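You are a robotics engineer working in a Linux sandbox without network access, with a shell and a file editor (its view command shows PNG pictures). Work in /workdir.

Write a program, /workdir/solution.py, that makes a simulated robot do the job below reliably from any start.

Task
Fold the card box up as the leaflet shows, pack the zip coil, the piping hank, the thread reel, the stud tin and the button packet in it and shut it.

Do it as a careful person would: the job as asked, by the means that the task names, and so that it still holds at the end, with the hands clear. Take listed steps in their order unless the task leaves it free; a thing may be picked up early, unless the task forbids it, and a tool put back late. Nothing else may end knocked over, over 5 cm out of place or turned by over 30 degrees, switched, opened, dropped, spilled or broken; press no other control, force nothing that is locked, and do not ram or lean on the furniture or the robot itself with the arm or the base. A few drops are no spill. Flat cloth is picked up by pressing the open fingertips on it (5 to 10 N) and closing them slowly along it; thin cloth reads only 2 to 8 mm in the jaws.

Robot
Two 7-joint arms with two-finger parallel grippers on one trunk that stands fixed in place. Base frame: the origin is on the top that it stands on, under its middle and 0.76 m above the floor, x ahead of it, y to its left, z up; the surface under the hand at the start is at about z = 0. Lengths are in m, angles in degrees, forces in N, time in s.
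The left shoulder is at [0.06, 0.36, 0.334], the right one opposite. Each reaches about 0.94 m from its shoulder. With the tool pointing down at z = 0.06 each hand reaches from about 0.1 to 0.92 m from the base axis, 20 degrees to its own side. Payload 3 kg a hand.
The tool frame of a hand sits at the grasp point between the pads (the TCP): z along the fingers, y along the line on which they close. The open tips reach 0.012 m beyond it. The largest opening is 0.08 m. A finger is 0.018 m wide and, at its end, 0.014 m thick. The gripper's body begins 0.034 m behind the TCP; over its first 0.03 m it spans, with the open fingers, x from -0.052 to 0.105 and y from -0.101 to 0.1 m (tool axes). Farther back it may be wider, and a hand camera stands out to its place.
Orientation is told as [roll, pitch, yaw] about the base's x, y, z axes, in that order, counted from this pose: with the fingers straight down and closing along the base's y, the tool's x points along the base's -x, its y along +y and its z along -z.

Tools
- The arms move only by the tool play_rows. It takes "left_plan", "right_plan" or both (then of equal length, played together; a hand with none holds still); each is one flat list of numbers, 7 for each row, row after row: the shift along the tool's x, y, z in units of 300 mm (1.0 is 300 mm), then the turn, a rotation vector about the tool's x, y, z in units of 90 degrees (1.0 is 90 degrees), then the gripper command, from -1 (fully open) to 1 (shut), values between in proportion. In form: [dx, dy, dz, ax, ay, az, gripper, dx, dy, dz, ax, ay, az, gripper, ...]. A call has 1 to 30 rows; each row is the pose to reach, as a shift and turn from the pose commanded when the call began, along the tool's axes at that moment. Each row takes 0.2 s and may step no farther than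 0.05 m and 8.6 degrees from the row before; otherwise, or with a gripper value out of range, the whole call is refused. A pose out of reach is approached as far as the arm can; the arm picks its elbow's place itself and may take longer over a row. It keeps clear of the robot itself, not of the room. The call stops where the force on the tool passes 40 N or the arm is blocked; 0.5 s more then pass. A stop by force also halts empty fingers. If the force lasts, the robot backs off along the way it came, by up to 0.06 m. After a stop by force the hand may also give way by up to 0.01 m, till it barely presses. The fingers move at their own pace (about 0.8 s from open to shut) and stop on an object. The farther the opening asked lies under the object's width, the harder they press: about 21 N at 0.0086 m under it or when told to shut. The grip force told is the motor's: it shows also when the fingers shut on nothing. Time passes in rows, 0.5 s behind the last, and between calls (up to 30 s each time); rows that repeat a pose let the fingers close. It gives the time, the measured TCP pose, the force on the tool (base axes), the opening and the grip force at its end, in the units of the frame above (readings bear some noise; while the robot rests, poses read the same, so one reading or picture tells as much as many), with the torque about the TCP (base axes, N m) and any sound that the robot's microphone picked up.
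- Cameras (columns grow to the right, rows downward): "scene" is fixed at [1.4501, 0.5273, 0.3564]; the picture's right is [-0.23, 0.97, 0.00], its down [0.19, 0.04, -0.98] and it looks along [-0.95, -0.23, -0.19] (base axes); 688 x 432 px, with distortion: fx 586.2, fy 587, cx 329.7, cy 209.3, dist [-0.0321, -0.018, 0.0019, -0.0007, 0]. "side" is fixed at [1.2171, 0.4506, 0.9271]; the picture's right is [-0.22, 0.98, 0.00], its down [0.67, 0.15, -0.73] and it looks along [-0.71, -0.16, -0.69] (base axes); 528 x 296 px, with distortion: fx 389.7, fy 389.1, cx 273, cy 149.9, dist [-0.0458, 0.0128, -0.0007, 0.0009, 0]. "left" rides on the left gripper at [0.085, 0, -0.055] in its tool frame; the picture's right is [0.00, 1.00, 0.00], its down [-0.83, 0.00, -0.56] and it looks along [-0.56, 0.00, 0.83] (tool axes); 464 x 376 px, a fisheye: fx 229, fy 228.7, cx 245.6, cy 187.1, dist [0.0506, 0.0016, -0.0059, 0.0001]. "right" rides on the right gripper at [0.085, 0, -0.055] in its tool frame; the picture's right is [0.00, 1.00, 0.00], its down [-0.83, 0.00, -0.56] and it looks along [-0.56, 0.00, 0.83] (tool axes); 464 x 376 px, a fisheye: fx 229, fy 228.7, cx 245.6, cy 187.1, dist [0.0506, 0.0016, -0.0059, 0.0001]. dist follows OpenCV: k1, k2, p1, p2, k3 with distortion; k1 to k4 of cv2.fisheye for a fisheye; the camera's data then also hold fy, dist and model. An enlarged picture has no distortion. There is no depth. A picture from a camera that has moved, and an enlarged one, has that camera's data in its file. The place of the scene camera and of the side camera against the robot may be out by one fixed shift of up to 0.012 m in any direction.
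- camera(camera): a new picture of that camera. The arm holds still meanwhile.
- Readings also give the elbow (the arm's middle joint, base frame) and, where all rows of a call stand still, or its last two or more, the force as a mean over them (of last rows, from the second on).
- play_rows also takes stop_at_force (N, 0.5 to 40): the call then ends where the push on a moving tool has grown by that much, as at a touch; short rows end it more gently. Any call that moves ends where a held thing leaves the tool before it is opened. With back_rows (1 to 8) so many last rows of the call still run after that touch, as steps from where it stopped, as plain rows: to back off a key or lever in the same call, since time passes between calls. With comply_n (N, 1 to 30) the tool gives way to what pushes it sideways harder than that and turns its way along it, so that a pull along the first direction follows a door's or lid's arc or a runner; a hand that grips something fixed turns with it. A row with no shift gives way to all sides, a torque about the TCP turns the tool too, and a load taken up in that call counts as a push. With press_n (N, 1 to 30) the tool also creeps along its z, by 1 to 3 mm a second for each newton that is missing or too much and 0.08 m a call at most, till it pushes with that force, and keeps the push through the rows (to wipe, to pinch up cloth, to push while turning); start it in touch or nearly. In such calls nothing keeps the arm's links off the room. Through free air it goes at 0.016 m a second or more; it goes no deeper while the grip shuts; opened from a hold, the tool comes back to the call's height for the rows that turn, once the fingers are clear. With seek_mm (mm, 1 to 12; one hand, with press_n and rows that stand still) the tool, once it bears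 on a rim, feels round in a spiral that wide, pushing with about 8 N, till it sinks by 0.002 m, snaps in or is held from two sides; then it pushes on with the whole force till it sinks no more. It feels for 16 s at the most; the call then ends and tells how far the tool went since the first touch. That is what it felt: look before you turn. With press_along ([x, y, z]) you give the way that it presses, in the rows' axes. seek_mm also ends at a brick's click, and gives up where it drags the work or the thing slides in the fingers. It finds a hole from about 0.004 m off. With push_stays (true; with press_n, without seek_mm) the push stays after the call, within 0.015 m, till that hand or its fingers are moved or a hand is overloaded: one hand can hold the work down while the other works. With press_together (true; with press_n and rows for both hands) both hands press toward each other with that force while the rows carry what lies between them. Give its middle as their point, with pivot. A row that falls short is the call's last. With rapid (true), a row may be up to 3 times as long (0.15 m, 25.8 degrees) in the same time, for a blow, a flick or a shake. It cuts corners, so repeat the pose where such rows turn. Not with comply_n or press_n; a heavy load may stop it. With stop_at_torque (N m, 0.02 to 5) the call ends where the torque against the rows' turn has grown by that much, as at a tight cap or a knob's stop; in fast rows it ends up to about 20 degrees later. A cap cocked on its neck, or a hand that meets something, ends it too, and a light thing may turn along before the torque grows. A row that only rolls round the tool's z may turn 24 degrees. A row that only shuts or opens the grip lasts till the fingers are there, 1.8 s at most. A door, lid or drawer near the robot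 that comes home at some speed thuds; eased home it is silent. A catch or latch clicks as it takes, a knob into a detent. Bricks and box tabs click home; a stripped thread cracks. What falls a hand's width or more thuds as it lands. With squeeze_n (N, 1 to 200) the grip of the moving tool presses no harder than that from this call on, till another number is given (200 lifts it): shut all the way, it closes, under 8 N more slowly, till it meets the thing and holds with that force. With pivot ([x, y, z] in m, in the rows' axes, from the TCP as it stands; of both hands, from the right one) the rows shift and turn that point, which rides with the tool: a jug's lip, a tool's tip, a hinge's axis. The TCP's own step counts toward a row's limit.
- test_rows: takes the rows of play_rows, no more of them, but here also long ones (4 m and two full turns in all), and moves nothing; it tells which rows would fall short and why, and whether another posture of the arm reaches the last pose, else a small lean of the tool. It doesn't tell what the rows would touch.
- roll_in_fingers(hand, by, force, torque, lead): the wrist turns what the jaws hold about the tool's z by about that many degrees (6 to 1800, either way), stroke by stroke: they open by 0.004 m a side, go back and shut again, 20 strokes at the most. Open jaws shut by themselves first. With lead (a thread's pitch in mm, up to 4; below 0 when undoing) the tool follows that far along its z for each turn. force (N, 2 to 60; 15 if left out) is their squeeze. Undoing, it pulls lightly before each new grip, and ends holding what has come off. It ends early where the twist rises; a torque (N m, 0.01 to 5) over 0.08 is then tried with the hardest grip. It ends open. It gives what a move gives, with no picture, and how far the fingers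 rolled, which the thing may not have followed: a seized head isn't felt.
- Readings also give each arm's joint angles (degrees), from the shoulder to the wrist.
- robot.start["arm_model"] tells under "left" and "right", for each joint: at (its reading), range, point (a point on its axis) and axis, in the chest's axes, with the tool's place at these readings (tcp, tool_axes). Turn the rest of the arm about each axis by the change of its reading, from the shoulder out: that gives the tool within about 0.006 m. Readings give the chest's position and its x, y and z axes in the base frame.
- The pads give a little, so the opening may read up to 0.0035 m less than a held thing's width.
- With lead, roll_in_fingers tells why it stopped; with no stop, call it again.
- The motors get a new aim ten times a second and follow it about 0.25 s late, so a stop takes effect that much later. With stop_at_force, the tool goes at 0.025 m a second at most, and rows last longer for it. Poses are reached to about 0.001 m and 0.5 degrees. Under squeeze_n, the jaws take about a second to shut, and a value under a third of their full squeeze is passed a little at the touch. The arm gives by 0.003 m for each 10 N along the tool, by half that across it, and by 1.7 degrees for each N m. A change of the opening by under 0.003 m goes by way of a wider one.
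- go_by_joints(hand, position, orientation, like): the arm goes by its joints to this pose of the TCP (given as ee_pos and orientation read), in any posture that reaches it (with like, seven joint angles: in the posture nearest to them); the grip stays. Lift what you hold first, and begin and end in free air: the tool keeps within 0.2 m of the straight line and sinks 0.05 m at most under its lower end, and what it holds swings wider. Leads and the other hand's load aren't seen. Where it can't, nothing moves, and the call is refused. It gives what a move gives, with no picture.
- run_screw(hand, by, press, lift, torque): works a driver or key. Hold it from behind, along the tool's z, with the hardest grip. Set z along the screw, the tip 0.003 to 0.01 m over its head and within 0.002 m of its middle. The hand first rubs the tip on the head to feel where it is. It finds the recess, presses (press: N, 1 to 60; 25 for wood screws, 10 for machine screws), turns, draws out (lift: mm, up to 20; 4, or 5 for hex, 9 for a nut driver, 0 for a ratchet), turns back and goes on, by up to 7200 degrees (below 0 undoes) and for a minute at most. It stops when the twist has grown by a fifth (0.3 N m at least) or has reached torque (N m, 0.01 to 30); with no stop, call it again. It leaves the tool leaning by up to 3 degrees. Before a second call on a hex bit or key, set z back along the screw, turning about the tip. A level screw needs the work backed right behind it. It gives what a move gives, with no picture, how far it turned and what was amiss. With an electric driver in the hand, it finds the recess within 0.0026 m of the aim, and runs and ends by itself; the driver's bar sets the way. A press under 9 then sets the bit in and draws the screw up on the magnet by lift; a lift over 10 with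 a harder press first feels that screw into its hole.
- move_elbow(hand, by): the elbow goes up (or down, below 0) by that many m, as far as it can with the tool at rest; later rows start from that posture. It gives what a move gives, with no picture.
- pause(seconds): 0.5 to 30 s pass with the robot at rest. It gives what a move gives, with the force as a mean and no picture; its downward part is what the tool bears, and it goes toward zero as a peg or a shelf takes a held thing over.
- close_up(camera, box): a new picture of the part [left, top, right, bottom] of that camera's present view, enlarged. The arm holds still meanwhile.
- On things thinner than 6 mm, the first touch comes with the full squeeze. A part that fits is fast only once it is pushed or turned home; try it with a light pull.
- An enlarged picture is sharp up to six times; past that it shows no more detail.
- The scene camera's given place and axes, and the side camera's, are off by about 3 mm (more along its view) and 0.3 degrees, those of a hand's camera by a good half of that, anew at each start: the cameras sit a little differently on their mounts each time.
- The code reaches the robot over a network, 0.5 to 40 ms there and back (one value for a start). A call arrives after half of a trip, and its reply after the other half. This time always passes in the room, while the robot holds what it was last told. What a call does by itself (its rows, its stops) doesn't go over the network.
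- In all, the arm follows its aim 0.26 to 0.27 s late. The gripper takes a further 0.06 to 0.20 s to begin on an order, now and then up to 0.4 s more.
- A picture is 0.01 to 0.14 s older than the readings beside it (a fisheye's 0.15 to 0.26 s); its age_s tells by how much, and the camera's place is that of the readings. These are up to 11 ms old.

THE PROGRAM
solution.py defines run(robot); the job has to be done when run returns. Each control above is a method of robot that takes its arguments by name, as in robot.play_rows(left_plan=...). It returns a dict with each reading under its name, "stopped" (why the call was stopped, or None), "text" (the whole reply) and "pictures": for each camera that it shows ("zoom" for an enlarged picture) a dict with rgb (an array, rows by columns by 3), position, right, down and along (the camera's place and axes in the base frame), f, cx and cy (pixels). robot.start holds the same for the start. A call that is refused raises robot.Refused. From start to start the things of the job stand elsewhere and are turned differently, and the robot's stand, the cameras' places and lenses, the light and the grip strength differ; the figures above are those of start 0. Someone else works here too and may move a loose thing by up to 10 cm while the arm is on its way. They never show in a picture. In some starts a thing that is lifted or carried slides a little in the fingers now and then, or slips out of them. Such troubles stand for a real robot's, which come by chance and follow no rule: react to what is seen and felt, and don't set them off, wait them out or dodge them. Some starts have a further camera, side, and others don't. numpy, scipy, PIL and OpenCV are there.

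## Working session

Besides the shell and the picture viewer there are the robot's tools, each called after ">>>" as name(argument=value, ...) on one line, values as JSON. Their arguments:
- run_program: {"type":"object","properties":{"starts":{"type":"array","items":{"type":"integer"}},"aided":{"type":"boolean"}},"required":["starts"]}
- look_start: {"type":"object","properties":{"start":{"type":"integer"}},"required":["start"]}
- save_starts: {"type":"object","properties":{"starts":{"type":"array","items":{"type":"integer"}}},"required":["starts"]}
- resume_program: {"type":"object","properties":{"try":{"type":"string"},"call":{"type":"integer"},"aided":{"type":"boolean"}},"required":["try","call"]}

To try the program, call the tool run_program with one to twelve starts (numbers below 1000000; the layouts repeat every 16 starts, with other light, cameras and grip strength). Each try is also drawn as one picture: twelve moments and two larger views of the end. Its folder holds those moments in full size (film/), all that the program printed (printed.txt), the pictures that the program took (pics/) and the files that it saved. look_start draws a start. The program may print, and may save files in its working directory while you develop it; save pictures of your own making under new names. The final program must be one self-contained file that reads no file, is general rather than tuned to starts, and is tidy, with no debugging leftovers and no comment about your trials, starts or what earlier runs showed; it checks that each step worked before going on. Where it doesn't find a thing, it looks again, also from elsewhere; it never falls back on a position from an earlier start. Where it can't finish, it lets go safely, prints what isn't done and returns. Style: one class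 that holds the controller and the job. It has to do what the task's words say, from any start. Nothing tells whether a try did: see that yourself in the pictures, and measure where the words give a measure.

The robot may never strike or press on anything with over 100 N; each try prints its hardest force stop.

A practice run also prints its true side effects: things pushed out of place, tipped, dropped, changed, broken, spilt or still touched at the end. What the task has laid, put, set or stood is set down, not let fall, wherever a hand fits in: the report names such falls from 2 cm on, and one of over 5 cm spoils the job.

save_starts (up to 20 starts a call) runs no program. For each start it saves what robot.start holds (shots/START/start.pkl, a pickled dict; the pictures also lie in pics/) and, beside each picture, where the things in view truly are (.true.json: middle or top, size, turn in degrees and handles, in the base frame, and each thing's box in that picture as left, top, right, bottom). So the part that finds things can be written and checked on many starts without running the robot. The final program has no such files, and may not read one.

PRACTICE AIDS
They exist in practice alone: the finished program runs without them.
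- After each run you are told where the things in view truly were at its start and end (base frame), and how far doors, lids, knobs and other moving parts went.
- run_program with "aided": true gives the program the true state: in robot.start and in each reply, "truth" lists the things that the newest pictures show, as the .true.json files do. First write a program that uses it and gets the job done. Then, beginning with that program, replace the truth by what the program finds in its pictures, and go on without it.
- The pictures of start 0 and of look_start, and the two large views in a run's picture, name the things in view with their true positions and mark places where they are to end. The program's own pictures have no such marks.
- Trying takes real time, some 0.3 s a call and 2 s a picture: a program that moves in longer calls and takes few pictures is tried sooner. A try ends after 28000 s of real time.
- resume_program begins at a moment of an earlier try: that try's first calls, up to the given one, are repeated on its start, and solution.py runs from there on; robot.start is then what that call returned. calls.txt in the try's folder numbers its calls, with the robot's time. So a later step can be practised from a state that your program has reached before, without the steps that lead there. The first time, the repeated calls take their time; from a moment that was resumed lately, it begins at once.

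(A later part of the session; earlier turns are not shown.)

```bash
cd /workdir; cat src/1_arm.py src/2_card.py
```

```text
"""Folds a card mailer box as its leaflet shows, packs five sewing notions in it and shuts it.

The box has its own frame: origin under the middle of its floor, X from the lid towards the front wall, Y towards the
right side, Z up. Its place on the table is (x, y, yaw). Every fold is described in that frame as a list of options
for the hand that works and for the hand that holds the card down. The controller looks for a place at which both arms
can carry out one pair of options, slides the box there, folds, and checks the result in its pictures.
"""
import contextlib
import functools
import itertools

import cv2
import numpy as np
from scipy import ndimage, sparse
from scipy.sparse.csgraph import dijkstra
from scipy.spatial.transform import Rotation

X, Y, Z = np.eye(3)
HANDS = ("left", "right")
OTHER = {"left": "right", "right": "left"}
DOWN = np.diag([-1.0, 1.0, -1.0])


# ---------------------------------------------------------------------------------------------------------- geometry

def turn(axis, degrees):
    x, y, z = axis
    k = np.array([[0, -z, y], [z, 0, -x], [-y, x, 0]]) / (x * x + y * y + z * z) ** 0.5
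    a = np.radians(degrees)
    return np.eye(3) + np.sin(a) * k + (1 - np.cos(a)) * k @ k


def cross(a, b):
    return a[..., [1, 2, 0]] * b[..., [2, 0, 1]] - a[..., [2, 0, 1]] * b[..., [1, 2, 0]]


def dot(a, b):
    return np.einsum("...i,...i", a, b)


def norm(a):
    return np.sqrt(dot(a, a))


def unit(a):
    return a / norm(a)[..., None]


def block_distance(points, block):
    """Signed distance of points from a block (rotation, shift, low corner, high corner)."""
    rotation, shift, low, high = block
    x, y, z = np.abs(rotation.T @ (points - shift).reshape(-1, 3).T - (low + high)[:, None] / 2) - (high - low)[:, None] / 2
    outside = np.sqrt(np.maximum(x, 0) ** 2 + np.maximum(y, 0) ** 2 + np.maximum(z, 0) ** 2)
    return (outside + np.minimum(np.maximum(np.maximum(x, y), z), 0)).reshape(points.shape[:-1])


def sphere_gap(a, a_radii, b, b_radii):
    """Least distance between two sets of spheres, less what the robot itself keeps between its parts."""
    square = (a * a).sum(-1)[..., :, None] + (b * b).sum(-1)[..., None, :] - 2 * a @ np.swapaxes(b, -1, -2)
    return (np.sqrt(np.maximum(square, 0)) - a_radii[:, None] - b_radii).min((-1, -2)) - 0.022


def place_frame(place):
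    return turn(Z, place[2]), np.array([place[0], place[1], 0.0])


def place_span(a, b):
    """How far apart two places are, a turn counted by the way that the walls make."""
    d = np.abs(np.asarray(a) - b)
    return np.hypot(d[..., 0], d[..., 1]) + 0.002 * d[..., 2]


def place_line(a, b, step):
    return a + (b - a) * np.linspace(0, 1, int(place_span(a, b) / step) + 2)[:, None]


# -------------------------------------------------------------------------------------------------------------- arms

LINK_A = (0, 0, 0, 0.0825, -0.0825, 0, 0.088)
LINK_D = (0.333, 0, 0.316, 0, 0.384, 0, 0)
LINK_TWIST = np.radians([0, -90, 90, 90, -90, 90, 90])
TOOL = np.array([[-1, 0, 0, 0], [0, -1, 0, 0], [0, 0, 1, 0.207], [0, 0, 0, 1]])
FOOT = {"left": np.array([0.06, 0.36, 0.001]), "right": np.array([0.06, -0.36, 0.001])}
SIGNS = {"left": np.array([-1, 1, -1, -1, -1, -1, -1]), "right": np.array([1, 1, 1, -1, 1, -1, 1])}
OFFSETS = np.array([0, 0, 0, 0, 0, 180, 0])
LIMITS = {hand: np.radians([[-164, -99, -164, -174, -164, 1, low], [164, 99, 164, -6, 164, 213, low + 328]])
          for hand, low in (("left", -119), ("right", -209))}
PARKED = {"left": np.radians([(35, -25, 0, -135, 0, 110, 30), (75, -20, 0, -125, 0, 105, 60), (0, -15, 0, -105, 0, 90, 0)]),
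          "right": np.radians([(30, -25, 0, -115, 0, 90, 0), (45, -20, 0, -95, 0, 75, 0), (0, -30, 0, -115, 0, 85, 0)])}

# Spheres that cover the right arm (link, x, y, z, radius); link 7 is the hand. The left arm is its mirror image.
SPHERES = np.array(
    [(0, 0, -.08, 0, .055), (0, 0, -.03, 0, .06), (0, 0, 0, -.12, .06), (0, 0, 0, -.17, .06),
     (1, 0, 0, .03, .055), (1, 0, 0, .08, .055), (1, 0, -.06, .03, .055), (1, 0, -.12, 0, .055), (1, 0, -.17, 0, .055),
     (2, 0, 0, -.06, .05), (2, 0, 0, -.1, .06), (2, .08, .06, 0, .052), (2, .08, .02, 0, .052),
     (3, 0, 0, .02, .052), (3, 0, 0, .06, .052), (3, -.08, .095, 0, .055), (3, -.08, .06, 0, .052),
     (4, 0, .03, 0, .05), (4, 0, .082, 0, .05), (4, 0, 0, -.22, .052), (4, 0, .052, -.18, .04), (4, 0, .08, -.14, .032),
     (4, 0, .087, -.1, .032), (4, 0, .093, -.055, .034),
     (5, 0, 0, .009, .05), (5, .088, .035, 0, .045), (5, .088, 0, 0, .045), (5, .088, -.03, 0, .045),
     (7, 0, 0, -.127, .045), (7, .085, 0, -.06, .024), (7, .055, 0, -.085, .022), (7, -.034, 0, -.055, .021)]
    + [(7, 0, y, z, .028) for y in (-.078, -.04, 0, .04, .078) for z in (-.055, -.08)])
LINK = SPHERES[:, 0].astype(int)
RADII = SPHERES[:, 4].astype(np.float32)
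SHOULDER, ARM, WRIST, PALM = LINK <= 1, LINK >= 2, LINK >= 4, LINK == 7
MIRROR = np.where(((LINK % 2 == 0) | PALM)[:, None], [1, -1, 1], [1, 1, -1])
SPHERE_MAP = {hand: np.einsum("nk,nj->kjn", np.eye(8)[LINK], np.c_[SPHERES[:, 1:4] * mirror, np.ones(len(LINK))])
              .reshape(32, -1).astype(np.float32) for hand, mirror in (("left", MIRROR), ("right", 1))}


def joint_frames(hand, joints):
    """The frames of the seven links and of the tool, for any stack of postures."""
    joints = np.asarray(joints)
    links = np.zeros(joints.shape + (4, 4))
    c, s, ca, sa = np.cos(joints), np.sin(joints), np.cos(LINK_TWIST), np.sin(LINK_TWIST)
    links[..., 0, 0], links[..., 0, 1], links[..., 0, 3], links[..., 3, 3] = c, -s, LINK_A, 1
    links[..., 1, 0], links[..., 1, 1], links[..., 1, 2], links[..., 1, 3] = s * ca, c * ca, -sa, -sa * LINK_D
    links[..., 2, 0], links[..., 2, 1], links[..., 2, 2], links[..., 2, 3] = s * sa, c * sa, ca, ca * LINK_D
    links[..., 0, :3, 3] += FOOT[hand]
    frames = list(itertools.accumulate(np.moveaxis(links, -3, 0), np.matmul))
    return np.stack(frames + [frames[-1] @ TOOL], -3)


def arm_spheres(hand, joints):
    rows = np.swapaxes(joint_frames(hand, joints)[..., :3, :], -2, -3).astype(np.float32)
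    return np.swapaxes((rows.reshape(-1, 32) @ SPHERE_MAP[hand]).reshape(*rows.shape[:-2], -1), -1, -2)


def tip_spheres(points, rotations, width):
    """Spheres of 0.014 m radius round the fingers."""
    local = np.array([(0, side * (width / 2 + out), z) for side in (1, -1) for out, z in ((0.006, 0.0), (0.013, -0.02))])
    return points[..., None, :] + local @ np.swapaxes(rotations, -1, -2)


def solve_arm(hand, points, rotations, step):
    """Postures that reach the poses, for angles of the last joint `step` degrees apart, with the index of their pose."""
    low, high = LIMITS[hand]
    grid, inwards = np.arange(low[6], high[6], np.radians(step)), FOOT[hand] + 0.333 * Z - points + 0.207 * rotations[..., 2]
    in_plane = np.arctan2(-dot(rotations[..., 1], inwards), dot(rotations[..., 0], inwards))
    index, q7 = np.repeat(np.arange(len(points)), len(grid)), (grid + (in_plane[:, None] - low[6]) % np.radians(step)).ravel()
    x7, y7, z7 = -rotations[index, :, 0], -rotations[index, :, 1], rotations[index, :, 2]
    c7, s7 = np.cos(q7)[:, None], np.sin(q7)[:, None]
    x6, y6, z6 = c7 * x7 - s7 * y7, -z7, s7 * x7 + c7 * y7
    to_shoulder = FOOT[hand] + 0.333 * Z - (points[index] - 0.207 * z7 - 0.088 * x6)
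    reach, upper, lower = norm(to_shoulder), np.hypot(0.316, 0.0825), np.hypot(0.384, 0.0825)
    found = []
    with np.errstate(invalid="ignore"):
        q4 = (np.arccos((upper ** 2 + lower ** 2 - reach ** 2) / (2 * upper * lower))
              + np.arctan2(0.316, 0.0825) + np.arctan2(0.384, 0.0825) - 2 * np.pi)
        lean = np.arctan2(0.0825, 0.384) + np.arccos((reach ** 2 + lower ** 2 - upper ** 2) / (2 * reach * lower))
        along, across = dot(to_shoulder, x6), dot(to_shoulder, y6)
        spread = np.arccos(-reach * np.cos(lean) / np.hypot(along, across))
        c4, s4 = np.cos(q4)[:, None], np.sin(q4)[:, None]
        for wrist in (1, -1):
            q6 = (np.arctan2(along, across) + wrist * spread + 0.5) % (2 * np.pi) - 0.5
            c6, s6 = np.cos(q6)[:, None], np.sin(q6)[:, None]
            z5, x5 = s6 * x6 + c6 * y6, c6 * x6 - s6 * y6
            x4 = unit(to_shoulder - dot(to_shoulder, z5)[:, None] * z5)
            q5 = np.arctan2(-dot(x5, cross(x4, z5)), dot(x5, x4))
            x3, z3 = c4 * x4 - s4 * z5, s4 * x4 + c4 * z5
            for shoulder in (1, -1):
                q1 = np.arctan2(shoulder * z3[:, 1], shoulder * z3[:, 0])
                z2 = np.stack([-np.sin(q1), np.cos(q1), 0 * q1], 1)
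                q3 = np.arctan2(dot(x3, z2), dot(x3, cross(z2, z3)))
                found.append(np.stack([q1, shoulder * np.arccos(z3[:, 2]), q3, q4, q5, q6, q7], 1))
    joints = np.vstack(found)
    good = ((joints > low) & (joints < high)).all(1) & (np.abs(joints[:, [0, 2, 4]]) < [2.0, 1.35, 2.2]).all(1)
    return joints[good], np.tile(index, 4)[good]


def follow(hand, joints, points, rotations):
    """Where rows take the postures on their way to the poses, and by how much they miss."""
    for _ in range(4):
        frames = joint_frames(hand, joints)
        axes, tool = frames[:, :7, :3, 2], frames[:, 7]
        jacobian = np.concatenate([cross(axes, tool[:, None, :3, 3] - frames[:, :7, :3, 3]), axes], 2)
        error = np.c_[points - tool[:, :3, 3], cross(np.swapaxes(tool[:, :3, :3], 1, 2), np.swapaxes(rotations, 1, 2)).sum(1) / 2]
        square = np.swapaxes(jacobian, 1, 2) @ jacobian + 1e-4 * np.eye(6)
        joints = joints + (jacobian @ np.linalg.solve(square, error[..., None]))[..., 0]
    return joints, np.abs(error).max(1)


# -------------------------------------------------------------------------------------------------------------- hand

TIP = 0.0123
PAD = 0.0145
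BODY = np.array(
    [(side * x, y, z) for y in np.linspace(-0.1, 0.1, 21) for side in (1, -1)
     for x, z in ((.006, -.0345), (.019, -.0345), (.023, -.046), (.026, -.06), (.027, -.08), (.028, -.105))]
    + [(0, y, z) for y in (-0.101, 0.101) for z in (-.046, -.06, -.08, -.1)]
    + [(x, y, z) for y in (-0.016, 0, 0.016) for x, z in ((-.052, -.045), (-.04, -.045), (-.052, -.06), (-.052, -.081), (.075, -.063),
                                                          (.096, -.049), (.11, -.069), (.06, -.077), (.04, -.087))])


def finger_points(width, step=0.0115):
    """Points on the two fingers at an opening, in the tool's frame."""
    points = []
    for z in np.arange(TIP, -0.0346, -step):
        outer = PAD + np.clip((-0.0055 - z) * 0.55, 0, 0.0105)
        inner, half = (0.0, 0.009) if z > -0.0056 else (outer - 0.011, 0.01)
        points += [(x, y, z) for x in (-half, half) for y in np.linspace(inner, outer, 4)] + [(0, outer, z)]
    points = np.array(points) + Y * width / 2
    return np.vstack([points, points * [1, -1, 1]])


SHUT_FINGERS = finger_points(0, 0.0015)


def lowest_point(points):
    """The middle of the lowest of the points."""
    bottom = points[:, 2].min()
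    return np.r_[points[points[:, 2] < bottom + 0.001, :2].mean(0), bottom]


def pointing_down(closing):
    return np.stack([cross(closing, -Z), closing, -Z], 1)


def leanings(yaws, pitches, rolls=(0,)):
    return [(turn(Z, yaw) @ DOWN @ turn(X, roll) @ turn(Y, pitch), abs(pitch) + abs(roll))
            for yaw in yaws for pitch in pitches for roll in rolls]


def above(point, height=0.115):
    return np.r_[point[:2], max(height, point[2] + 0.03)]


# -------------------------------------------------------------------------------------------------------------- card

def rectangle(x0, x1, y0, y1):
    return [(x0, y0), (x1, y0), (x1, y1), (x0, y1)]


def blank():
    """The panels of the flat blank, in mm: parent, a point of the crease, the way out from it, outline."""
    panels = {"floor": (None, (0, 0), (1, 0), rectangle(-86.5, 86.5, -101.5, 101.5)),
              "front wall": ("floor", (86.5, 0), (1, 0), rectangle(86.5, 139.5, -103, 103)),
              "wall top": ("front wall", (139.5, 0), (1, 0), rectangle(139.5, 146.5, -99, 99)),
              "inner wall": ("wall top", (146.5, 0), (1, 0), rectangle(146.5, 197.5, -98, 98)),
              "back wall": ("floor", (-86.5, 0), (-1, 0), rectangle(-139.5, -86.5, -103, 103)),
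              "lid": ("back wall", (-139.5, 0), (-1, 0), rectangle(-304, -139.5, -96, 96)),
              "tuck": ("lid", (-304, 0), (-1, 0), [(-304, -93), (-304, 93), (-353, 82), (-353, -82)])}
    for side, s in (("left", -1), ("right", 1)):
        panels[f"{side} side"] = ("floor", (0, 101.5 * s), (0, s), rectangle(-83.5, 83.5, 101.5 * s, 154.5 * s))
        panels[f"{side} wing"] = ("lid", (-238, 96 * s), (0, s),
                                  [(-146, 96 * s), (-299, 96 * s), (-281, 143.5 * s), (-195, 143.5 * s)])
        for end, e in (("front", 1), ("back", -1)):
            outline = [(83.5, 104.5), (143, 104.5), (143, 143), (124, 153), (83.5, 153)]
            panels[f"{side} {end} ear"] = (f"{side} side", (83.5 * e, 128.7 * s), (e, 0), [(x * e, y * s) for x, y in outline])
    return {name: (parent, np.r_[point, 1.5] / 1000, np.r_[way, 0.0], np.array(outline) / 1000)
            for name, (parent, point, way, outline) in panels.items()}


PANELS = blank()
SIDES = ("left side", "right side")
CARD = 0.003
WALL = 0.053
BOUNDS = {name: (np.r_[outline.min(0), 0], np.r_[outline.max(0), CARD]) for name, (*_, outline) in PANELS.items()}
# A wall that is raised by the edge of a panel farther out: the second crease and that panel.
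CHAINS = {"front wall": ("wall top", "inner wall"), "back wall": ("lid", "lid")}
SLOT_X, SLOT_SPAN = 0.0808, 0.074
LIFT = 52
# The folds in their order: how far the hand takes each, how the card then comes to rest, and the least that will do.
EARS = ("left front ear", "right front ear", "left back ear", "right back ear")
FOLDS = ([(name, 176, {name: 88}, 72) for name in SIDES] + [(name, 150, {name: 76}, 60) for name in EARS[:2]]
         + [(name, 125, {name: 90}, 83) for name in EARS[2:]]
         + [("front wall", 115, {"front wall": 44, "wall top": 13, "inner wall": 0}, 30),
            ("inner wall", 180, dict.fromkeys(("front wall", "wall top", "inner wall", *SIDES, *EARS[:2]), 90), 80),
            ("tuck", 182, {"tuck": 90}, 70), ("left wing", 182, {"left wing": 90}, 85), ("right wing", 182, {"right wing": 90}, 85),
            ("back wall", 125, {"back wall": 44, "lid": 14}, 30)])
OVERFOLD, SPRUNG, LEAST = ({fold[0]: fold[i] for fold in FOLDS} for i in (1, 2, 3))


def panel_frames(angles):
    """Rotation and shift of every panel in the box's frame."""
    frames = {}
    for name, (parent, point, way, _) in PANELS.items():
        if parent is None:
            frames[name] = np.eye(3), np.zeros(3)
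        else:
            fold, (rotation, shift) = turn((way[1], -way[0], 0), angles.get(name, 0)), frames[parent]
            frames[name] = rotation @ fold, shift + rotation @ (point - fold @ point)
    return frames


def raised_blocks(angles):
    return {name: (rotation, shift, *BOUNDS[name]) for name, (rotation, shift) in panel_frames(angles).items()
< truncated lines 287-360 >
...0002 * lean)
                    for point, room, spot in zip(points, rooms, spots) if room > 0.004]
    return bundle(options)


def clamp_options(states, spots):
    """Jaws that pinch a side wall at one of the spots (x, y, merit) and lean out of the way of the lid."""
    options, blocks = [], [raised_blocks(state) for state in states]
    for (x, y, merit), flip, lean in itertools.product(spots, (1, -1), (0, 15, 30, 42, 54)):
        pose = np.array([x, y, 0.043]), turn(Y, lean) @ pointing_down(flip * Y)
        room = min(hand_room(*pose, 0.01, b, (SIDES[y > 0],)) for b in blocks)
        if room > 0.003:
            options.append(option([pose], merit + min(room, 0.01), pinch=True))
    return bundle(options, 0.03)


def flap_state(angles, name, angle):
    if name in CHAINS:
        return {**angles, CHAINS[name][1]: 0, name: min(angle, 90), CHAINS[name][0]: max(angle - 90, 0)}
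    return {**angles, name: angle}


def edge_height(name, angle):
    a = np.radians(angle)
    return CARD / 2 + reach_of(name) * np.sin(a) - CARD / 2 * np.cos(a)


def flap_pose(angles, name, style, angle):
    """The pose of the shut hand when it has pushed a flap up by its edge, and then over, to that angle."""
    point, axis, out, _ = crease(name, angles)
    lean = style["lean"] * np.interp(angle, [45, 110], [0.5 * (name == "back wall"), 1])
    rotation, along = turn(axis, -lean) @ style["upright"], style["along"]
    cloud = SHUT_FINGERS @ rotation.T
    sole = cloud[SHUT_FINGERS[:, 2] > TIP - 0.0001]
    lead = lowest_point(sole[sole @ out < (sole @ out).min() + 0.001])
    foot, length, a = (point + axis * along) * [1, 1, 0], reach_of(name), np.radians(angle)
    state, panel = flap_state(angles, name, angle), CHAINS.get(name, (name,))[-1]
    if name in CHAINS and angle > 90:
        radial, normal = Z * np.sin(a) + out * np.cos(a), out * np.sin(a) - Z * np.cos(a)
        return foot + Z * (WALL + CARD / 2) + radial * (length - WALL - 0.014) + normal * 0.002 - lead, rotation
    deepest = 0.016 if name in CHAINS else 0.009
    bite = np.interp(angle, [33, 55], [min(edge_height(name, angles[name]) - 0.0005, deepest), deepest])
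    height = min(edge_height(name, min(angle, 90)) - bite, length - 0.0125)
    lever = length - np.interp(angle, [135, 165], [0.011, 0.011 if name in SIDES else 0.018])
    pressed = CARD / 2 + lever * np.sin(a)
    if angle > 90:
        height = min(height, pressed)
    if angle <= 120:
        start = foot + out * (length + 0.05) + Z * height - lead
        return start - out * first_touch(start + cloud - Z * 0.0005, -out, panel, state), rotation
    start = foot + out * lever * np.cos(a) * min(1, height / pressed) + Z * 0.1 - lead
    return start - Z * first_touch(start + cloud, -Z, panel, state), rotation


def flap_job(angles, name):
    """Raising a flat flap: one pair of bundles for each point of its edge, the holder in line with it."""
    (point, axis, out, _), goal = crease(name, angles), OVERFOLD[name]
    alongs, backs, asides = {"side": ((-0.055, 0, 0.055), (0.1, 0.135, 0.168), (0,)),
                             "wall": ((-0.055, 0, 0.055), (0.125, 0.145, 0.16), (-0.02, 0, 0.02)),
                             "tuck": ((-0.05, 0, 0.05), (0.125, 0.145), (-0.035, 0, 0.035)),
                             "wing": ((0,), (0.1, 0.13, 0.16), (-0.015, 0, 0.015))}[name.split()[-1]]
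    keys = (20, 40, 57, 74, 90, (90 + goal) / 2) if name == "back wall" else (45, 90, (90 + goal) / 2)[:2 + (name in CHAINS)]
    keys = [angles[name]] + [key for key in keys if key > angles[name] + 5] + [goal]
    states = [flap_state(angles, name, key) for key in keys]
    blocks = [raised_blocks(state) for state in states]
    touched = [other for other in PANELS if name in (other, PANELS[other][0])] + list(CHAINS.get(name, ())) + ["tuck"]
    rotations = [(turn(out, lean) @ pointing_down(flip * axis), -0.0002 * abs(lean))
                 for flip in (1, -1) for lean in (-15, -8, 0, 8, 15)]
    if name not in CHAINS:
        rotations += [(turn(out, lean) @ pointing_down(flip * out), -0.0002 * abs(lean) - 0.008)
                      for flip in (1, -1) for lean in (-40, -30, -15, 0, 15, 30, 40)]
    pairs = []
    for along in alongs:
        options = []
        for (upright, merit), lean in itertools.product(rotations, (0, 15, 32) if name in CHAINS else (0,) if name in SIDES else (0, 15)):
            style = dict(upright=upright, along=along, lean=lean)
            poses = [flap_pose(angles, name, style, key) for key in keys]
            poses[0] = poses[0][0] + out * 0.006, poses[0][1]
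            if np.isfinite([p for p, _ in poses]).all():
                room = min(hand_room(*pose, 0, b, touched) for pose, b in zip(poses, blocks))
                if room > 0.002:
                    options.append(option(poses, merit + min(room, 0.01), style=style))
        held = [(*(point + axis * (along + aside) - out * back)[:2], -0.2 * abs(aside) - 0.05 * back) for back in backs for aside in asides]
        clamped = [(x, y, -0.05 * abs(axis[1] * along - y)) for x in (0.02, 0.045) for y in (-0.1015, 0.1015)]
        hold = clamp_options(states, clamped) if name == "back wall" else hold_options(held, states)
        pairs.append((bundle(options), hold))
    return dict(pairs=pairs, states=states + [flap_state(angles, name, angle) for angle in (20, 70) if angle > angles[name]],
                yaws=(50, 999) if PANELS[name][0] == "lid" else (-999, 999))


def ear_state(angles, name, angle, side_angle=85):
    return {**angles, name: angle, PANELS[name][0]: side_angle}


def ear_pose(angles, name, style, angle, side_angle=85):
    """The pose of the hand that pinches an ear by its top edge and so also holds its side nearly upright."""
    side, point, way, _ = PANELS[name]
    (rotation, shift), up = panel_frames(ear_state(angles, name, angle, side_angle))[name], PANELS[side][2]
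    axes = np.stack([cross(style["flip"] * Z, -up), style["flip"] * Z, -up], 1) @ turn(Y, style["lean"])
    return shift + rotation @ (point + 0.044 * way + 0.017 * up), rotation @ axes


def crimp_pose(name, style, ahead, inward):
    """The pose of jaws that straddle a side wall, so far ahead of a back ear's crease and so far inside the wall."""
    side, point, *_ = PANELS[name]
    return np.array([point[0] + ahead, 0, 0.042]) + PANELS[side][2] * (0.1015 - inward), ear_pose({}, name, style, 0, 90)[1]


def ear_job(angles, name):
    keys = np.linspace(min(angles[name], 80), OVERFOLD[name], 5)
    states = [ear_state(angles, name, key) for key in keys]
    blocks = [raised_blocks(state) for state in states]
    options = []
    for flip, lean in itertools.product((1, -1), (-14, 0, 14)):
        style = dict(flip=flip, lean=lean)
        poses = [ear_pose(angles, name, style, key) for key in keys]
        if name in EARS[2:]:
            poses += [poses[2], crimp_pose(name, style, -0.04, 0.015), crimp_pose(name, style, 0.033, 0)]
        if min(hand_room(*pose, CARD, b, (name, PANELS[name][0])) for pose, b in zip(poses, blocks + blocks[2:])) > 0.002:
            options.append(option(poses, -0.0005 * abs(lean), style=style))
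    hinge = crease(name, angles)[0][:2]
    flat = [x for x, panel in ((-0.22, "lid"), (-0.17, "lid"), (-0.115, "back wall"), (-0.05, "floor"), (0, "floor"), (0.05, "floor"),
                               (0.115, "front wall"), (0.17, "inner wall")) if panel not in blocks[0]]
    spots = [(x, y, 0) for x in flat for y in (-0.07, 0, 0.07) if 0.16 < norm(hinge - (x, y)) < 0.32]
    return dict(pairs=[(bundle(options, 0.05), hold_options(spots, states[::4], range(0, 360, 60)))], states=states[::2])


def jaw_point(x, z, width, along):
    """Where the hand stands over the front wall when the pad nearer the lid has its lower edge at (x, z), all in mm."""
    return np.array([x + width / 2, along, z]) / 1000 + Z * TIP


def roll_path(angles):
    """The way (x, z, opening) of the jaw that takes the inner wall over the ears and down.

    Up to level it slides towards the crease, so that its friction doesn't drag the front wall against the ears. From there
    on the other jaw backs the front wall, or the inner wall would wedge between the two.
    """
    over = {0: (86.5, 100.7, 50), 19: (72, 95.6, 50), 40: (59, 86.6, 50), 64: (48.7, 73, 50), 84: (51, 58, 50), 123: (53, 50, 44),
            124: (56, 43, 37), 131: (60, 30, 32), 155: (66, 20, 25), 166: (72, 14, 19)}
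    wall, bend = angles["front wall"], min(angles["wall top"] + 0.88 * angles["inner wall"], 105)
    if bend < 35:
        arc = zip((96, 96, 96, 97, 98, 100), np.radians([18, 30, 45, 60, 75, 88]))
        return [(101 + r * np.cos(a), 1.5 + r * np.sin(a), 50) for r, a in arc] + list(over.values())
    arc = zip(np.radians(np.linspace(wall, 90, 4)), np.radians(bend + np.array([-20, 4, 8, 12])))
    return ([(86.5 + 53 * np.cos(a) + 40 * np.cos(a + b), 1.5 + 53 * np.sin(a) + 40 * np.sin(a + b), 50) for a, b in arc]
            + [stop for reached, stop in over.items() if reached > bend + 17])


def roll_job(angles):
    path = roll_path(angles)
    options = [option([(jaw_point(*path[i * (len(path) - 1) // 3], along), pointing_down(flip * X)) for i in range(4)],
                      -abs(along) * 0.0001, along=along) for flip in (1, -1) for along in (-20, 0, 20)]
    state = flap_state(angles, "front wall", 180)
    spots = [(x, y, 0.05 * x - 0.1 * abs(y)) for x in (-0.17, -0.115, -0.065) for y in (-0.06, 0, 0.06)]
    return dict(pairs=[(bundle(options, 0.05), hold_options(spots, [state]))], states=[state])


def lift_pose(angles, wing, style, angle):
    """The pose of the hand that lifts the lid by a wing, which may turn in its jaws."""
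    rotation, shift = panel_frames({**flap_state(angles, "back wall", angle), wing: 90})[wing]
    lean = np.interp(angle, [0, LIFT], style["leans"])
    return shift + rotation @ (PANELS[wing][1] + 0.042 * PANELS[wing][2] + 0.015 * X), turn(Y, lean) @ pointing_down(style["flip"] * Y)


def lift_job(angles):
    """Breaking the back wall's crease; the holder stands on the side of the wing that is lifted."""
    keys = (angles["back wall"], LIFT / 2, LIFT)
    states = [flap_state(angles, "back wall", key) for key in keys]
    pairs = []
    for wing, y in (("left wing", -0.1015), ("right wing", 0.1015)):
        options = []
        for flip, leans in itertools.product((1, -1), itertools.product((-35, -15, 0), (8, 20))):
            style = dict(flip=flip, leans=leans)
            poses = [lift_pose(angles, wing, style, key) for key in keys]
            if min(hand_room(*pose, CARD, raised_blocks(state), (wing,)) for pose, state in zip(poses, states)) > 0.002:
                options.append(option(poses, 0.0001 * (leans[1] - leans[0]), style=style, wing=wing))
        pairs.append((bundle(options, 0.04), clamp_options(states, [(x, y, -0.1 * x) for x in (-0.04, -0.015, 0.01)])))
    return dict(pairs=pairs, states=states)


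def fold_job(angles, name):
    if name == "back wall" and angles[name] < 8:
        return lift_job(angles)
    return roll_job(angles) if name == "inner wall" else (ear_job if name in EARS else flap_job)(angles, name)


def shut_path(angles):
    """The way of the open hand that shuts the lid: the rear finger pushes it, the front one steers the tuck in."""
    corner = 1000 * crease("tuck", angles)[0][[0, 2]]
    arc = [(-93 + r * np.cos(a), 55.5 + r * np.sin(a)) for r, a in zip((140, 138, 132, 122, 105), np.radians([95, 80, 65, 50, 37]))]
    stops = [corner + (-18, 40), corner + (-18, -14)] + [p for p in arc if p[0] > corner[0]] + [(-9.5, 98), (-9.5, 76), (4, 66), (4, 58)]
    return [jaw_point(x, z, 80, 0) for x, z in stops]


def shut_job(angles):
    path = shut_path(angles)
    options = [dict(poses=[(path[i], turn(X, lean) @ pointing_down(flip * X)) for i in (0, 1, 3, -4, -1)], merit=-0.0005 * abs(lean))
               for flip in (1, -1) for lean in (0,)]
    return dict(pairs=[(bundle(options, 0.08), None)], states=[angles] + [{**angles, "back wall": 85, "lid": b} for b in (15, 50)])


# What is packed, in order: its width between the jaws, its other side (None if it is round), its height, its spot in the box.
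GOODS = {"thread reel": (0.038, None, 0.028, (-0.001, 0.012)),
         "piping hank": (0.052, 0.066, 0.024, (-0.037, -0.043)),
         "button packet": (0.055, 0.040, 0.024, (-0.048, 0.041)),
         "zip coil": (0.050, None, 0.026, (0.041, -0.043)),
         "stud tin": (0.050, None, 0.022, (0.041, 0.043))}
GRIP_HEIGHT = 0.024


def pack_job(angles, name, packed):
    """Setting a thing down in the box. Only the left hand reaches all of the tray; near its own foot it has to lean."""
    width, length, height, spot = GOODS[name]
    options, blocks = [], raised_blocks(angles)
    for other in packed:
        half = np.array([GOODS[other][1] or GOODS[other][0], GOODS[other][0], 0]) / 2
        blocks[other] = np.eye(3), np.r_[GOODS[other][3], CARD], -half, half + Z * GOODS[other][2]
    foot = np.array([(x * (length or 0.8 * width) / 2, y * width / 2, -GRIP_HEIGHT) for x in (1, -1) for y in (1, -1)])
    for flip, pitch, roll in itertools.product((1, -1), (0, -14, 14), (0, -10, 10, -19, 19)):
        tilt = turn(X, roll) @ turn(Y, pitch)
        rotation, point = tilt @ pointing_down(flip * Y), np.r_[spot, CARD] - tilt[2] @ foot[(foot @ tilt[2]).argmin()] * Z
        point[:2] += tilt[:2, 2] * (GRIP_HEIGHT - height / 2)
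        rooms = [hand_room(point + Z * rise, rotation, width + 0.009, blocks, packed) for rise in (0, 0.003, 0.045, 0.09)]
        if min(rooms[1:]) > 0.002:
            options.append(option([(point + Z * 0.003 * (rooms[0] < 0.002), rotation)], -0.0008 * np.hypot(pitch, roll)))
    return dict(pairs=[(bundle(options, 0.06), None)], states=[angles], hands=("left",), yaws=(-115, 115))


def grip_options(angles):
    """Grips by which the box can be slid: across the two slots while it is flat, then on a wall."""
    grips = []
    if max(angles["left side"], angles["right side"]) < 55:
        for rotation, lean in leanings((0, 180), (-42, -33, 33, 42)):
            point = np.array([SLOT_X, 0, CARD]) - lowest_point(finger_points(0.079, 0.003) @ rotation.T)
            grips.append(dict(pose=(point, rotation), merit=0, panel="floor", width=0.079))
    for name in (side for side in SIDES if angles[side] >= 55):
        point, axis, out, normal = crease(name, angles)
        a = np.radians(angles[name])
        middle = point + 0.032 * (out * np.cos(a) + normal * np.sin(a)) + Z * 0.01
        for along, flip, lean in itertools.product((-0.04, 0, 0.04), (1, -1), (-30, -15, 0, 15, 30)):
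            grips.append(dict(pose=(middle + axis * along, turn(out, lean) @ pointing_down(flip * out)),
                              merit=-0.0002 * abs(lean), panel=name, width=0.04))
    blocks = raised_blocks(angles)
    return [g for g in grips if hand_room(*g["pose"], g["width"], blocks, (g["panel"],)) > 0.002]
```

```bash
cd /workdir; sed -n 58,140p src/2_card.py
```

```text
def raised_blocks(angles):
    return {name: (rotation, shift, *BOUNDS[name]) for name, (rotation, shift) in panel_frames(angles).items()
            if rotation[2, 2] < 0.995}


def crease(name, angles):
    """A point of a panel's crease, the crease's axis, and the way out and the normal that the panel has unfolded."""
    parent, point, way, _ = PANELS[name]
    rotation, shift = panel_frames(angles)[parent]
    return shift + rotation @ point, rotation @ cross(way, Z), rotation @ way, rotation @ Z


def reach_of(name):
    """How far the edge by which a panel is raised lies from its crease."""
    _, point, way, _ = PANELS[name]
    return ((PANELS[CHAINS.get(name, (name,))[-1]][3] - point[:2]) @ way[:2]).max()


def card_rim(angles):
    """Points along the edges of all panels."""
    points = []
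    for name, (rotation, shift) in panel_frames(angles).items():
        outline = np.c_[PANELS[name][3], np.full(len(PANELS[name][3]), CARD / 2)]
        for a, b in zip(outline, np.roll(outline, -1, 0)):
            points.append(shift + np.linspace(a, b, int(norm(b - a) / 0.035) + 1, endpoint=False) @ rotation.T)
    return np.vstack(points)


def hand_room(points, rotation, width, blocks, touched=()):
    """Clearance of the hand from the table and from raised panels; the fingers may meet those in `touched`."""
    cloud = np.vstack([BODY, finger_points(width)]) @ rotation.T
    body = np.arange(len(cloud)) < len(BODY)
    room = points[..., 2] + cloud[body, 2].min() - 0.004
    for name, (frame, shift, low, high) in blocks.items():
        top = shift[2] + np.maximum(frame[2] * low, frame[2] * high).sum()
        near = (cloud[:, 2] + points[..., 2].min() < top + 0.012) & (body | (name not in touched))
        if near.any():
            room = np.minimum(room, block_distance(points[..., None, :] + cloud[near], (frame, shift, low, high)).min(-1))
    return room


def first_touch(cloud, way, name, angles):
    """How far the points go along a way till they meet a panel (NaN if they pass it)."""
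    (rotation, shift), (low, high) = panel_frames(angles)[name], BOUNDS[name]
    local, way = (cloud - shift) @ rotation, way @ rotation
    way = np.where(np.abs(way) < 1e-9, 1e-9, way)
    a, b = (low - local) / way, (high - local) / way
    enter, leave = np.minimum(a, b).max(1), np.maximum(a, b).min(1)
    return enter[enter <= leave].min() if (enter <= leave).any() else np.nan


# ------------------------------------------------------------------------------------------------ how folds are made

def option(poses, merit, **details):
    """One way for a hand to do a step: it comes down on the first of the poses and passes through the others."""
    return dict(poses=[(above(poses[0][0]), poses[0][1])] + poses, merit=merit, **details)


def bundle(options, width=0.0):
    return dict(options=options, width=width, merit=np.array([o["merit"] for o in options]),
                points=np.array([[p for p, _ in o["poses"]] for o in options]),
                rotations=np.array([[r for _, r in o["poses"]] for o in options]))


def hold_options(spots, states, yaws=range(0, 360, 45)):
    """Shut fingers pressing the card on the table at one of the spots (x, y, merit), clear of the card in all states.

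    A side that stands loose may be leaned outwards a little.
    """
    blocks = [raised_blocks({**state, **{side: 70 for side in SIDES if 70 < state[side] == states[0][side] and state["inner wall"] < 80}})
              for state in states]
    options = []
    for rotation, lean in leanings(yaws, (-35, -20, 0, 20, 35), (0, -14, 14) if "tuck" in blocks[0] else (0,)):
        points = np.array([(x, y, CARD) for x, y, _ in spots]) - lowest_point(SHUT_FINGERS @ rotation.T)
        rooms = np.min([hand_room(points, rotation, 0, b) for b in blocks], 0)
        options += [option([(point, rotation)], spot[2] + min(room, 0.01) - 0.0002 * lean)
                    for point, room, spot in zip(points, rooms, spots) if room > 0.004]
    return bundle(options)


def clamp_options(states, spots):
    """Jaws that pinch a side wall at one of the spots (x, y, merit) and lean out of the way of the lid."""
```

```bash
cd /workdir; sed -n 1,250p src/4_motion.py
```

```text
# -------------------------------------------------------------------------------------------------------- controller

LATTICE = np.stack(np.meshgrid(np.arange(0.12, 0.47, 0.015), np.arange(0.07, 0.54, 0.015), np.arange(-186, 181, 6),
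                               indexing="ij"), -1)


class BoxPacker:
    """The controller and the job. A stopped move raises InterruptedError, a step that can't be done RuntimeError."""

    def __init__(self, robot):
        self.robot = robot
        self.readings = dict(robot.start)
        self.aim = {hand: self.pose(hand) for hand in HANDS}
        self.opening = {hand: min(self.readings[f"{hand}_grip_width"], 0.08) for hand in HANDS}
        self.random = np.random.default_rng(0)
        self.busy, self.gripping, self.shunned, self.heard = [], {}, [], ""
        self.place = None
        self.angles = dict.fromkeys(PANELS, 0.0)
        self.leaflet = self.leaflet_foot = self.tray = self.table_edge = None

    # ------------------------------------------------------------------------------------------ readings and moves

    def call(self, control, **arguments):
        reply = getattr(self.robot, control)(**arguments)
        self.readings.update(reply)
        self.heard += "".join(line for line in reply["text"].splitlines() if line.startswith("heard"))
        return reply

    def pose(self, hand):
        rotation = Rotation.from_euler("xyz", self.readings[f"{hand}_orientation"], degrees=True).as_matrix() @ DOWN
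        return np.array(self.readings[f"{hand}_ee_pos"]), rotation

    def joints(self, hand):
        return np.radians(SIGNS[hand] * self.readings[f"{hand}_joint angles"] + OFFSETS)

    def force(self, hand):
        return np.array(self.readings[f"{hand}_force"])

    def on_table(self, point, rotation=np.eye(3)):
        """A pose given in the box's frame, in the base frame."""
        frame, origin = place_frame(self.place)
        return origin + frame @ point, frame @ rotation

    def play(self, hand, rows, **options):
        """Plays rows of (point, rotation, opening)."""
        for first in range(0, len(rows), 30):
            part, (origin, axes) = rows[first:first + 30], self.aim[hand]
            plan = [np.r_[axes.T @ (p - origin) / 0.3, Rotation.from_matrix(axes.T @ r).as_rotvec() / (np.pi / 2), 1 - w / 0.04]
                    for p, r, w in part]
            reply = self.call("play_rows", **{f"{hand}_plan": np.concatenate(plan).tolist()}, **options)
            self.aim[hand], self.opening[hand] = part[-1][:2], part[-1][2]
            if reply["stopped"] or "out of reach" in reply["text"]:
                self.aim.update({h: self.pose(h) for h in HANDS if h == hand or "force" in (reply["stopped"] or "")})
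                raise InterruptedError(reply["stopped"] or "out of reach")

    def move(self, hand, *stops, step=0.04, **options):
        """Goes straight from stop to stop; each is a point or a dict of `point`, `rotation`, `opening`, `step`."""
        (point, rotation), opening, rows = self.aim[hand], self.opening[hand], []
        for stop in stops:
            stop = stop if isinstance(stop, dict) else dict(point=stop)
            goal, facing, opening = stop.get("point", point), stop.get("rotation", rotation), stop.get("opening", opening)
            spin = Rotation.from_matrix(rotation.T @ facing).as_rotvec()
            count = max(1, int(np.ceil(max(norm(goal - point) / stop.get("step", step), np.degrees(norm(spin)) / 8))))
            rows += [(point + (goal - point) * k, rotation @ Rotation.from_rotvec(spin * k).as_matrix(), opening)
                     for k in np.arange(1, count + 1) / count]
            point, rotation = goal, facing
        self.play(hand, rows, **options)

    def grip(self, hand, opening, rows=4, **options):
        self.play(hand, [(*self.aim[hand], opening)] * rows, **options)

    def push(self, hand, way, newtons, step):
        """Creeps along a way until the hand pushes with that force; tells whether it does."""
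        for _ in range(6):
            missing = newtons + self.force(hand) @ way
            if missing < 1.5 + 0.04 * newtons:
                return True
            self.move(hand, self.aim[hand][0] + way * np.clip(missing / 3000, 0.001, 0.0035), step=step)
        return False

    def take(self, hand, rows=5, squeeze=200):
        """Shuts the jaws and gives the width of what they hold."""
        self.gripping[hand] = 0.08
        self.grip(hand, 0, rows, squeeze_n=squeeze)
        self.gripping[hand] = np.clip(self.readings[f"{hand}_grip_width"] + 0.009, 0.03, 0.08)
        return self.readings[f"{hand}_grip_width"]

    def release(self, hand):
        if hand in self.gripping:
            self.grip(hand, self.gripping[hand], 3, squeeze_n=200)
            del self.gripping[hand]

    def let_go(self):
        """Opens what grips and lifts the hands that are at work, the one that came last first."""
        while self.busy:
            hand = self.busy.pop()
            for aside in (0, 0, 0.02, 0.04):
                with contextlib.suppress(InterruptedError):
                    self.release(hand)
                    point = self.pose(hand)[0]
                    point += aside * unit((point - FOOT[OTHER[hand]]) * [1, 1, 0])
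                    self.move(hand, dict(point=point + Z * 0.003, step=0.004), above(point))
                    break

    # -------------------------------------------------------------------------------------------------- clearances

    def room_for_spheres(self, centres, radii):
        """Clearance of spheres on a forearm or hand from the leaflet, the tray, the robot's pole and its feet."""
        x, y, z = np.moveaxis(centres, -1, 0)
        room = np.minimum(block_distance(centres, self.leaflet) - 0.01, block_distance(centres, self.tray))
        room = np.minimum(room, np.hypot(x + 0.11 * z, y) - np.where(z < 0.16, 0.075, 0.04))
        to_foot = np.sqrt((x - FOOT["left"][0]) ** 2 + (np.abs(y) - FOOT["left"][1]) ** 2 + np.maximum(z - 0.12, 0) ** 2)
        walls = np.minimum(np.minimum(x + 0.3, 0.85 - x), np.minimum(y + 0.53, 0.8 - y))
        return (np.minimum(np.minimum(room, to_foot - 0.107), walls) - radii).min(-1)

    def room_for_arm(self, hand, spheres, blocks):
        """Clearance of an arm from the room, both shoulders and the tall parts of the box."""
        links = ARM & ~PALM
        room = np.minimum(self.room_for_spheres(spheres[..., ARM, :], RADII[ARM]), (spheres[..., links, 2] - RADII[links]).min(-1) - 0.07)
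        room = np.minimum(room, sphere_gap(spheres[..., WRIST, :], RADII[WRIST], spheres[..., SHOULDER, :], RADII[SHOULDER]) + 0.006)
        shoulder = FOOT[OTHER[hand]] + np.outer((0.17, 0.25, 0.333), Z)
        room = np.minimum(room, sphere_gap(spheres[..., ARM, :], RADII[ARM], shoulder, np.full(3, 0.06)))
        for block in blocks:
            room = np.minimum(room, (block_distance(spheres[..., links, :], block) - RADII[links]).min(-1))
        return room

    @staticmethod
    def card_blocks(place, states, least_height=0.0):
        frame, origin = place_frame(place)
        return [(frame @ r, origin + frame @ s, low, high) for state in states for r, s, low, high in raised_blocks(state).values()
                if s[2] + np.maximum(r[2] * low, r[2] * high).sum() > least_height]

    def room_for_box(self, places, rim):
        """Clearance of the card's rim at the places. What lies flat passes under the robot's foot and pole."""
        yaw = np.radians(places[..., 2:])
        c, s = np.cos(yaw), np.sin(yaw)
        x, y = places[..., :1] + c * rim[:, 0] - s * rim[:, 1], places[..., 1:2] + s * rim[:, 0] + c * rim[:, 1]
        ground = np.stack([x, y, 0 * x], -1)
        room = np.minimum(block_distance(ground, self.leaflet_foot), block_distance(ground + np.outer(rim[:, 2], Z), self.tray))
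        up = rim[:, 2] > 0.008
        behind, aside = FOOT["left"][0] - x[..., up], y[..., up] - FOOT["left"][1]
        to_foot = np.hypot(behind - np.clip(behind, 0, 0.1), aside) - 0.078 - 0.3 * np.clip(behind, 0, 0.06)
        room[..., up] = np.minimum(room[..., up], np.minimum(to_foot, np.hypot(x[..., up], y[..., up]) - 0.055))
        weight = np.maximum(-0.04 * s[..., 0], -0.08 * s[..., 0]) if rim[:, 0].min() < -0.25 else np.maximum(0.035, -0.07 * s[..., 0])
        borne = self.table_edge - 0.035 - places[..., 1] - weight
        return np.minimum(np.minimum(room, x + 0.23).min(-1), borne)

    # ---------------------------------------------------------------------------------------------------- postures

    def postures(self, hand, options, place, blocks, step=9.0, most=60, avoid=None):
        """Postures that carry a hand through options of a bundle: arrays of clearance, merit, option and joint path."""
        if not options["options"]:
            return None
        frame, origin = place_frame(place)
        points, rotations = origin + options["points"] @ frame.T, frame @ options["rotations"]
        palm = points[..., None, :] + SPHERES[PALM, 1:4] @ np.swapaxes(rotations, -1, -2)
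        room = np.minimum(self.room_for_spheres(palm, RADII[PALM]),
                          self.room_for_spheres(tip_spheres(points, rotations, options["width"]), 0.012)).min(1)
        if avoid is not None:
            pressed = points[:, -1, 1] < self.table_edge - 0.015
            apart = sphere_gap(palm[:, -1, None, None], RADII[PALM], avoid[..., WRIST, :], RADII[WRIST]).min(2).max(1)
            room = np.where(pressed, np.minimum(room, apart), -1)
        wrist = norm(points - 0.207 * rotations[..., 2] - FOOT[hand] - 0.333 * Z).min(1)
        rank = np.minimum(room, 0.018) + options["merit"] + 0.3 * np.minimum(wrist - 0.3, 0)
        chosen = [i for i in np.argsort(-rank) if room[i] > -0.003 and wrist[i] > 0.19][:most]
        if not chosen:
            return None
        joints, index = solve_arm(hand, points[chosen, 0], rotations[chosen, 0], step)
        index, (low, high) = np.array(chosen)[index], LIMITS[hand]
        clear, path = np.minimum(room[index], 0.018), np.zeros((len(index), 0, 7))
        for k in range(points.shape[1]):
            if not len(index):
                return None
            if k:
                joints, miss = follow(hand, joints, points[index, k], rotations[index, k])
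                clear = np.where(miss > 0.003, -1, clear)
            slack = np.minimum(joints - low, high - joints)
            slack[:, 3] = np.minimum(2 * slack[:, 3], -0.6 - joints[:, 3])
            clear = np.minimum(clear, np.minimum(0.15 * (slack.min(1) - 0.06), self.room_for_arm(hand, arm_spheres(hand, joints), blocks)))
            path, good = np.concatenate([path, joints[:, None]], 1), clear > -0.003
            joints, index, clear, path = joints[good], index[good], clear[good], path[good]
        if not len(index):
            return None
        start = path[:, 0]
        merit = (options["merit"][index] - 0.004 * start[:, 2] ** 2 - 0.002 * np.abs(start[:, 4]) - 0.008 * (np.abs(start[:, 1]) < 0.1)
                 - 0.001 * np.abs(start - self.joints(hand)).sum(1) + self.random.normal(0, 0.0005, len(index)))
        for posture in (q for name, q in self.shunned if name == hand):
            merit -= 0.02 * (np.abs(start - posture).max(1) < 0.3)
        return clear, merit, index, path

    def plan_hand(self, hand, work, hold, place, states):
        """The best postures for `hand` to do the work while the other one holds, or keeps away if `hold` is None."""
        other, blocks = OTHER[hand], self.card_blocks(place, states, 0.075)
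        found = self.postures(hand, work, place, blocks)
        if found is None:
            return None
        clear, merit, index, path = found
        best = []
        for i in np.argsort(-clear - merit):
            if len(best) < 10 and all(np.abs(path[i, 0] - path[j, 0]).max() > 0.45 for j in best):
                best.append(i)
        spheres = arm_spheres(hand, path[best])
        if hold is None:
            idle = np.vstack([self.joints(other), PARKED[other]])
            room = np.minimum(self.room_in_passing(other, idle, self.card_blocks(place, states)) + 0.01, 0.018)
            partner = room, np.r_[0.006, 0, 0, 0], None, idle[:, None]
        else:
            partner = self.postures(other, hold, place, blocks, 15.0, 36, spheres)
            if partner is None:
                return None
        partner_spheres, plan = arm_spheres(other, partner[3][:, -1]), None
        for i, poses in zip(best, spheres):
            both, alive = np.minimum(partner[0], clear[i]), np.arange(len(partner[0]))
            for pose in poses[::-1]:
                alive = alive[both[alive] + merit[i] + partner[1][alive] > (plan["score"] if plan else -0.1)]
                if len(alive):
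                    both[alive] = np.minimum(both[alive], sphere_gap(partner_spheres[alive], RADII, pose, RADII))
            score = both[alive] + merit[i] + partner[1][alive] + 5 * np.minimum(both[alive], 0)
            if len(alive) and (plan is None or score.max() > plan["score"]):
                j = alive[score.argmax()]
                plan = dict(score=score.max(), clear=both[j], hand=hand, work=work["options"][index[i]],
                            hold=hold and hold["options"][partner[2][j]], postures={hand: path[i, 0], other: partner[3][j, 0]})
        return plan

    def plan_job(self, job, place):
        plans = [self.plan_hand(hand, work, hold, place, job["states"])
                 for work, hold in job["pairs"] for hand in job.get("hands", HANDS)]
        return max((p for p in plans if p and p["clear"] > 0), key=lambda p: p["score"], default=None)

    def plan_alone(self, options, width=0.0, hands=HANDS):
        """The best way for one hand to follow one of the options, which are given in the base frame."""
        frame, origin = place_frame(self.place)
        local = [dict(o, poses=[(frame.T @ (p - origin), frame.T @ r) for p, r in o["poses"]]) for o in options]
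        return self.plan_job(dict(pairs=[(bundle(local, width), None)], states=[self.angles], hands=hands), self.place)

    # ------------------------------------------------------------------------------------------------------ travel

    def room_in_passing(self, hand, joints, blocks, other=None):
        spheres, tool = arm_spheres(hand, joints), joint_frames(hand, joints)[:, 7]
        room = self.room_for_arm(hand, spheres, ())
        if other is not None:
            room = np.minimum(room, sphere_gap(spheres, RADII, arm_spheres(OTHER[hand], other), RADII))
        tips = tip_spheres(tool[:, :3, 3], tool[:, :3, :3], self.opening[hand])
        centres, radii = np.concatenate([spheres[:, WRIST], tips], 1), np.r_[RADII[WRIST], np.full(4, 0.016)]
        room = np.minimum(room, np.minimum(self.room_for_spheres(tips, 0.016), (centres[..., 2] - radii).min(-1) - 0.045))
        for block in blocks:
            room = np.minimum(room, (block_distance(centres, block) - radii).min(-1) - 0.01)
        return room

    def wish(self, hand, joints, target):
```

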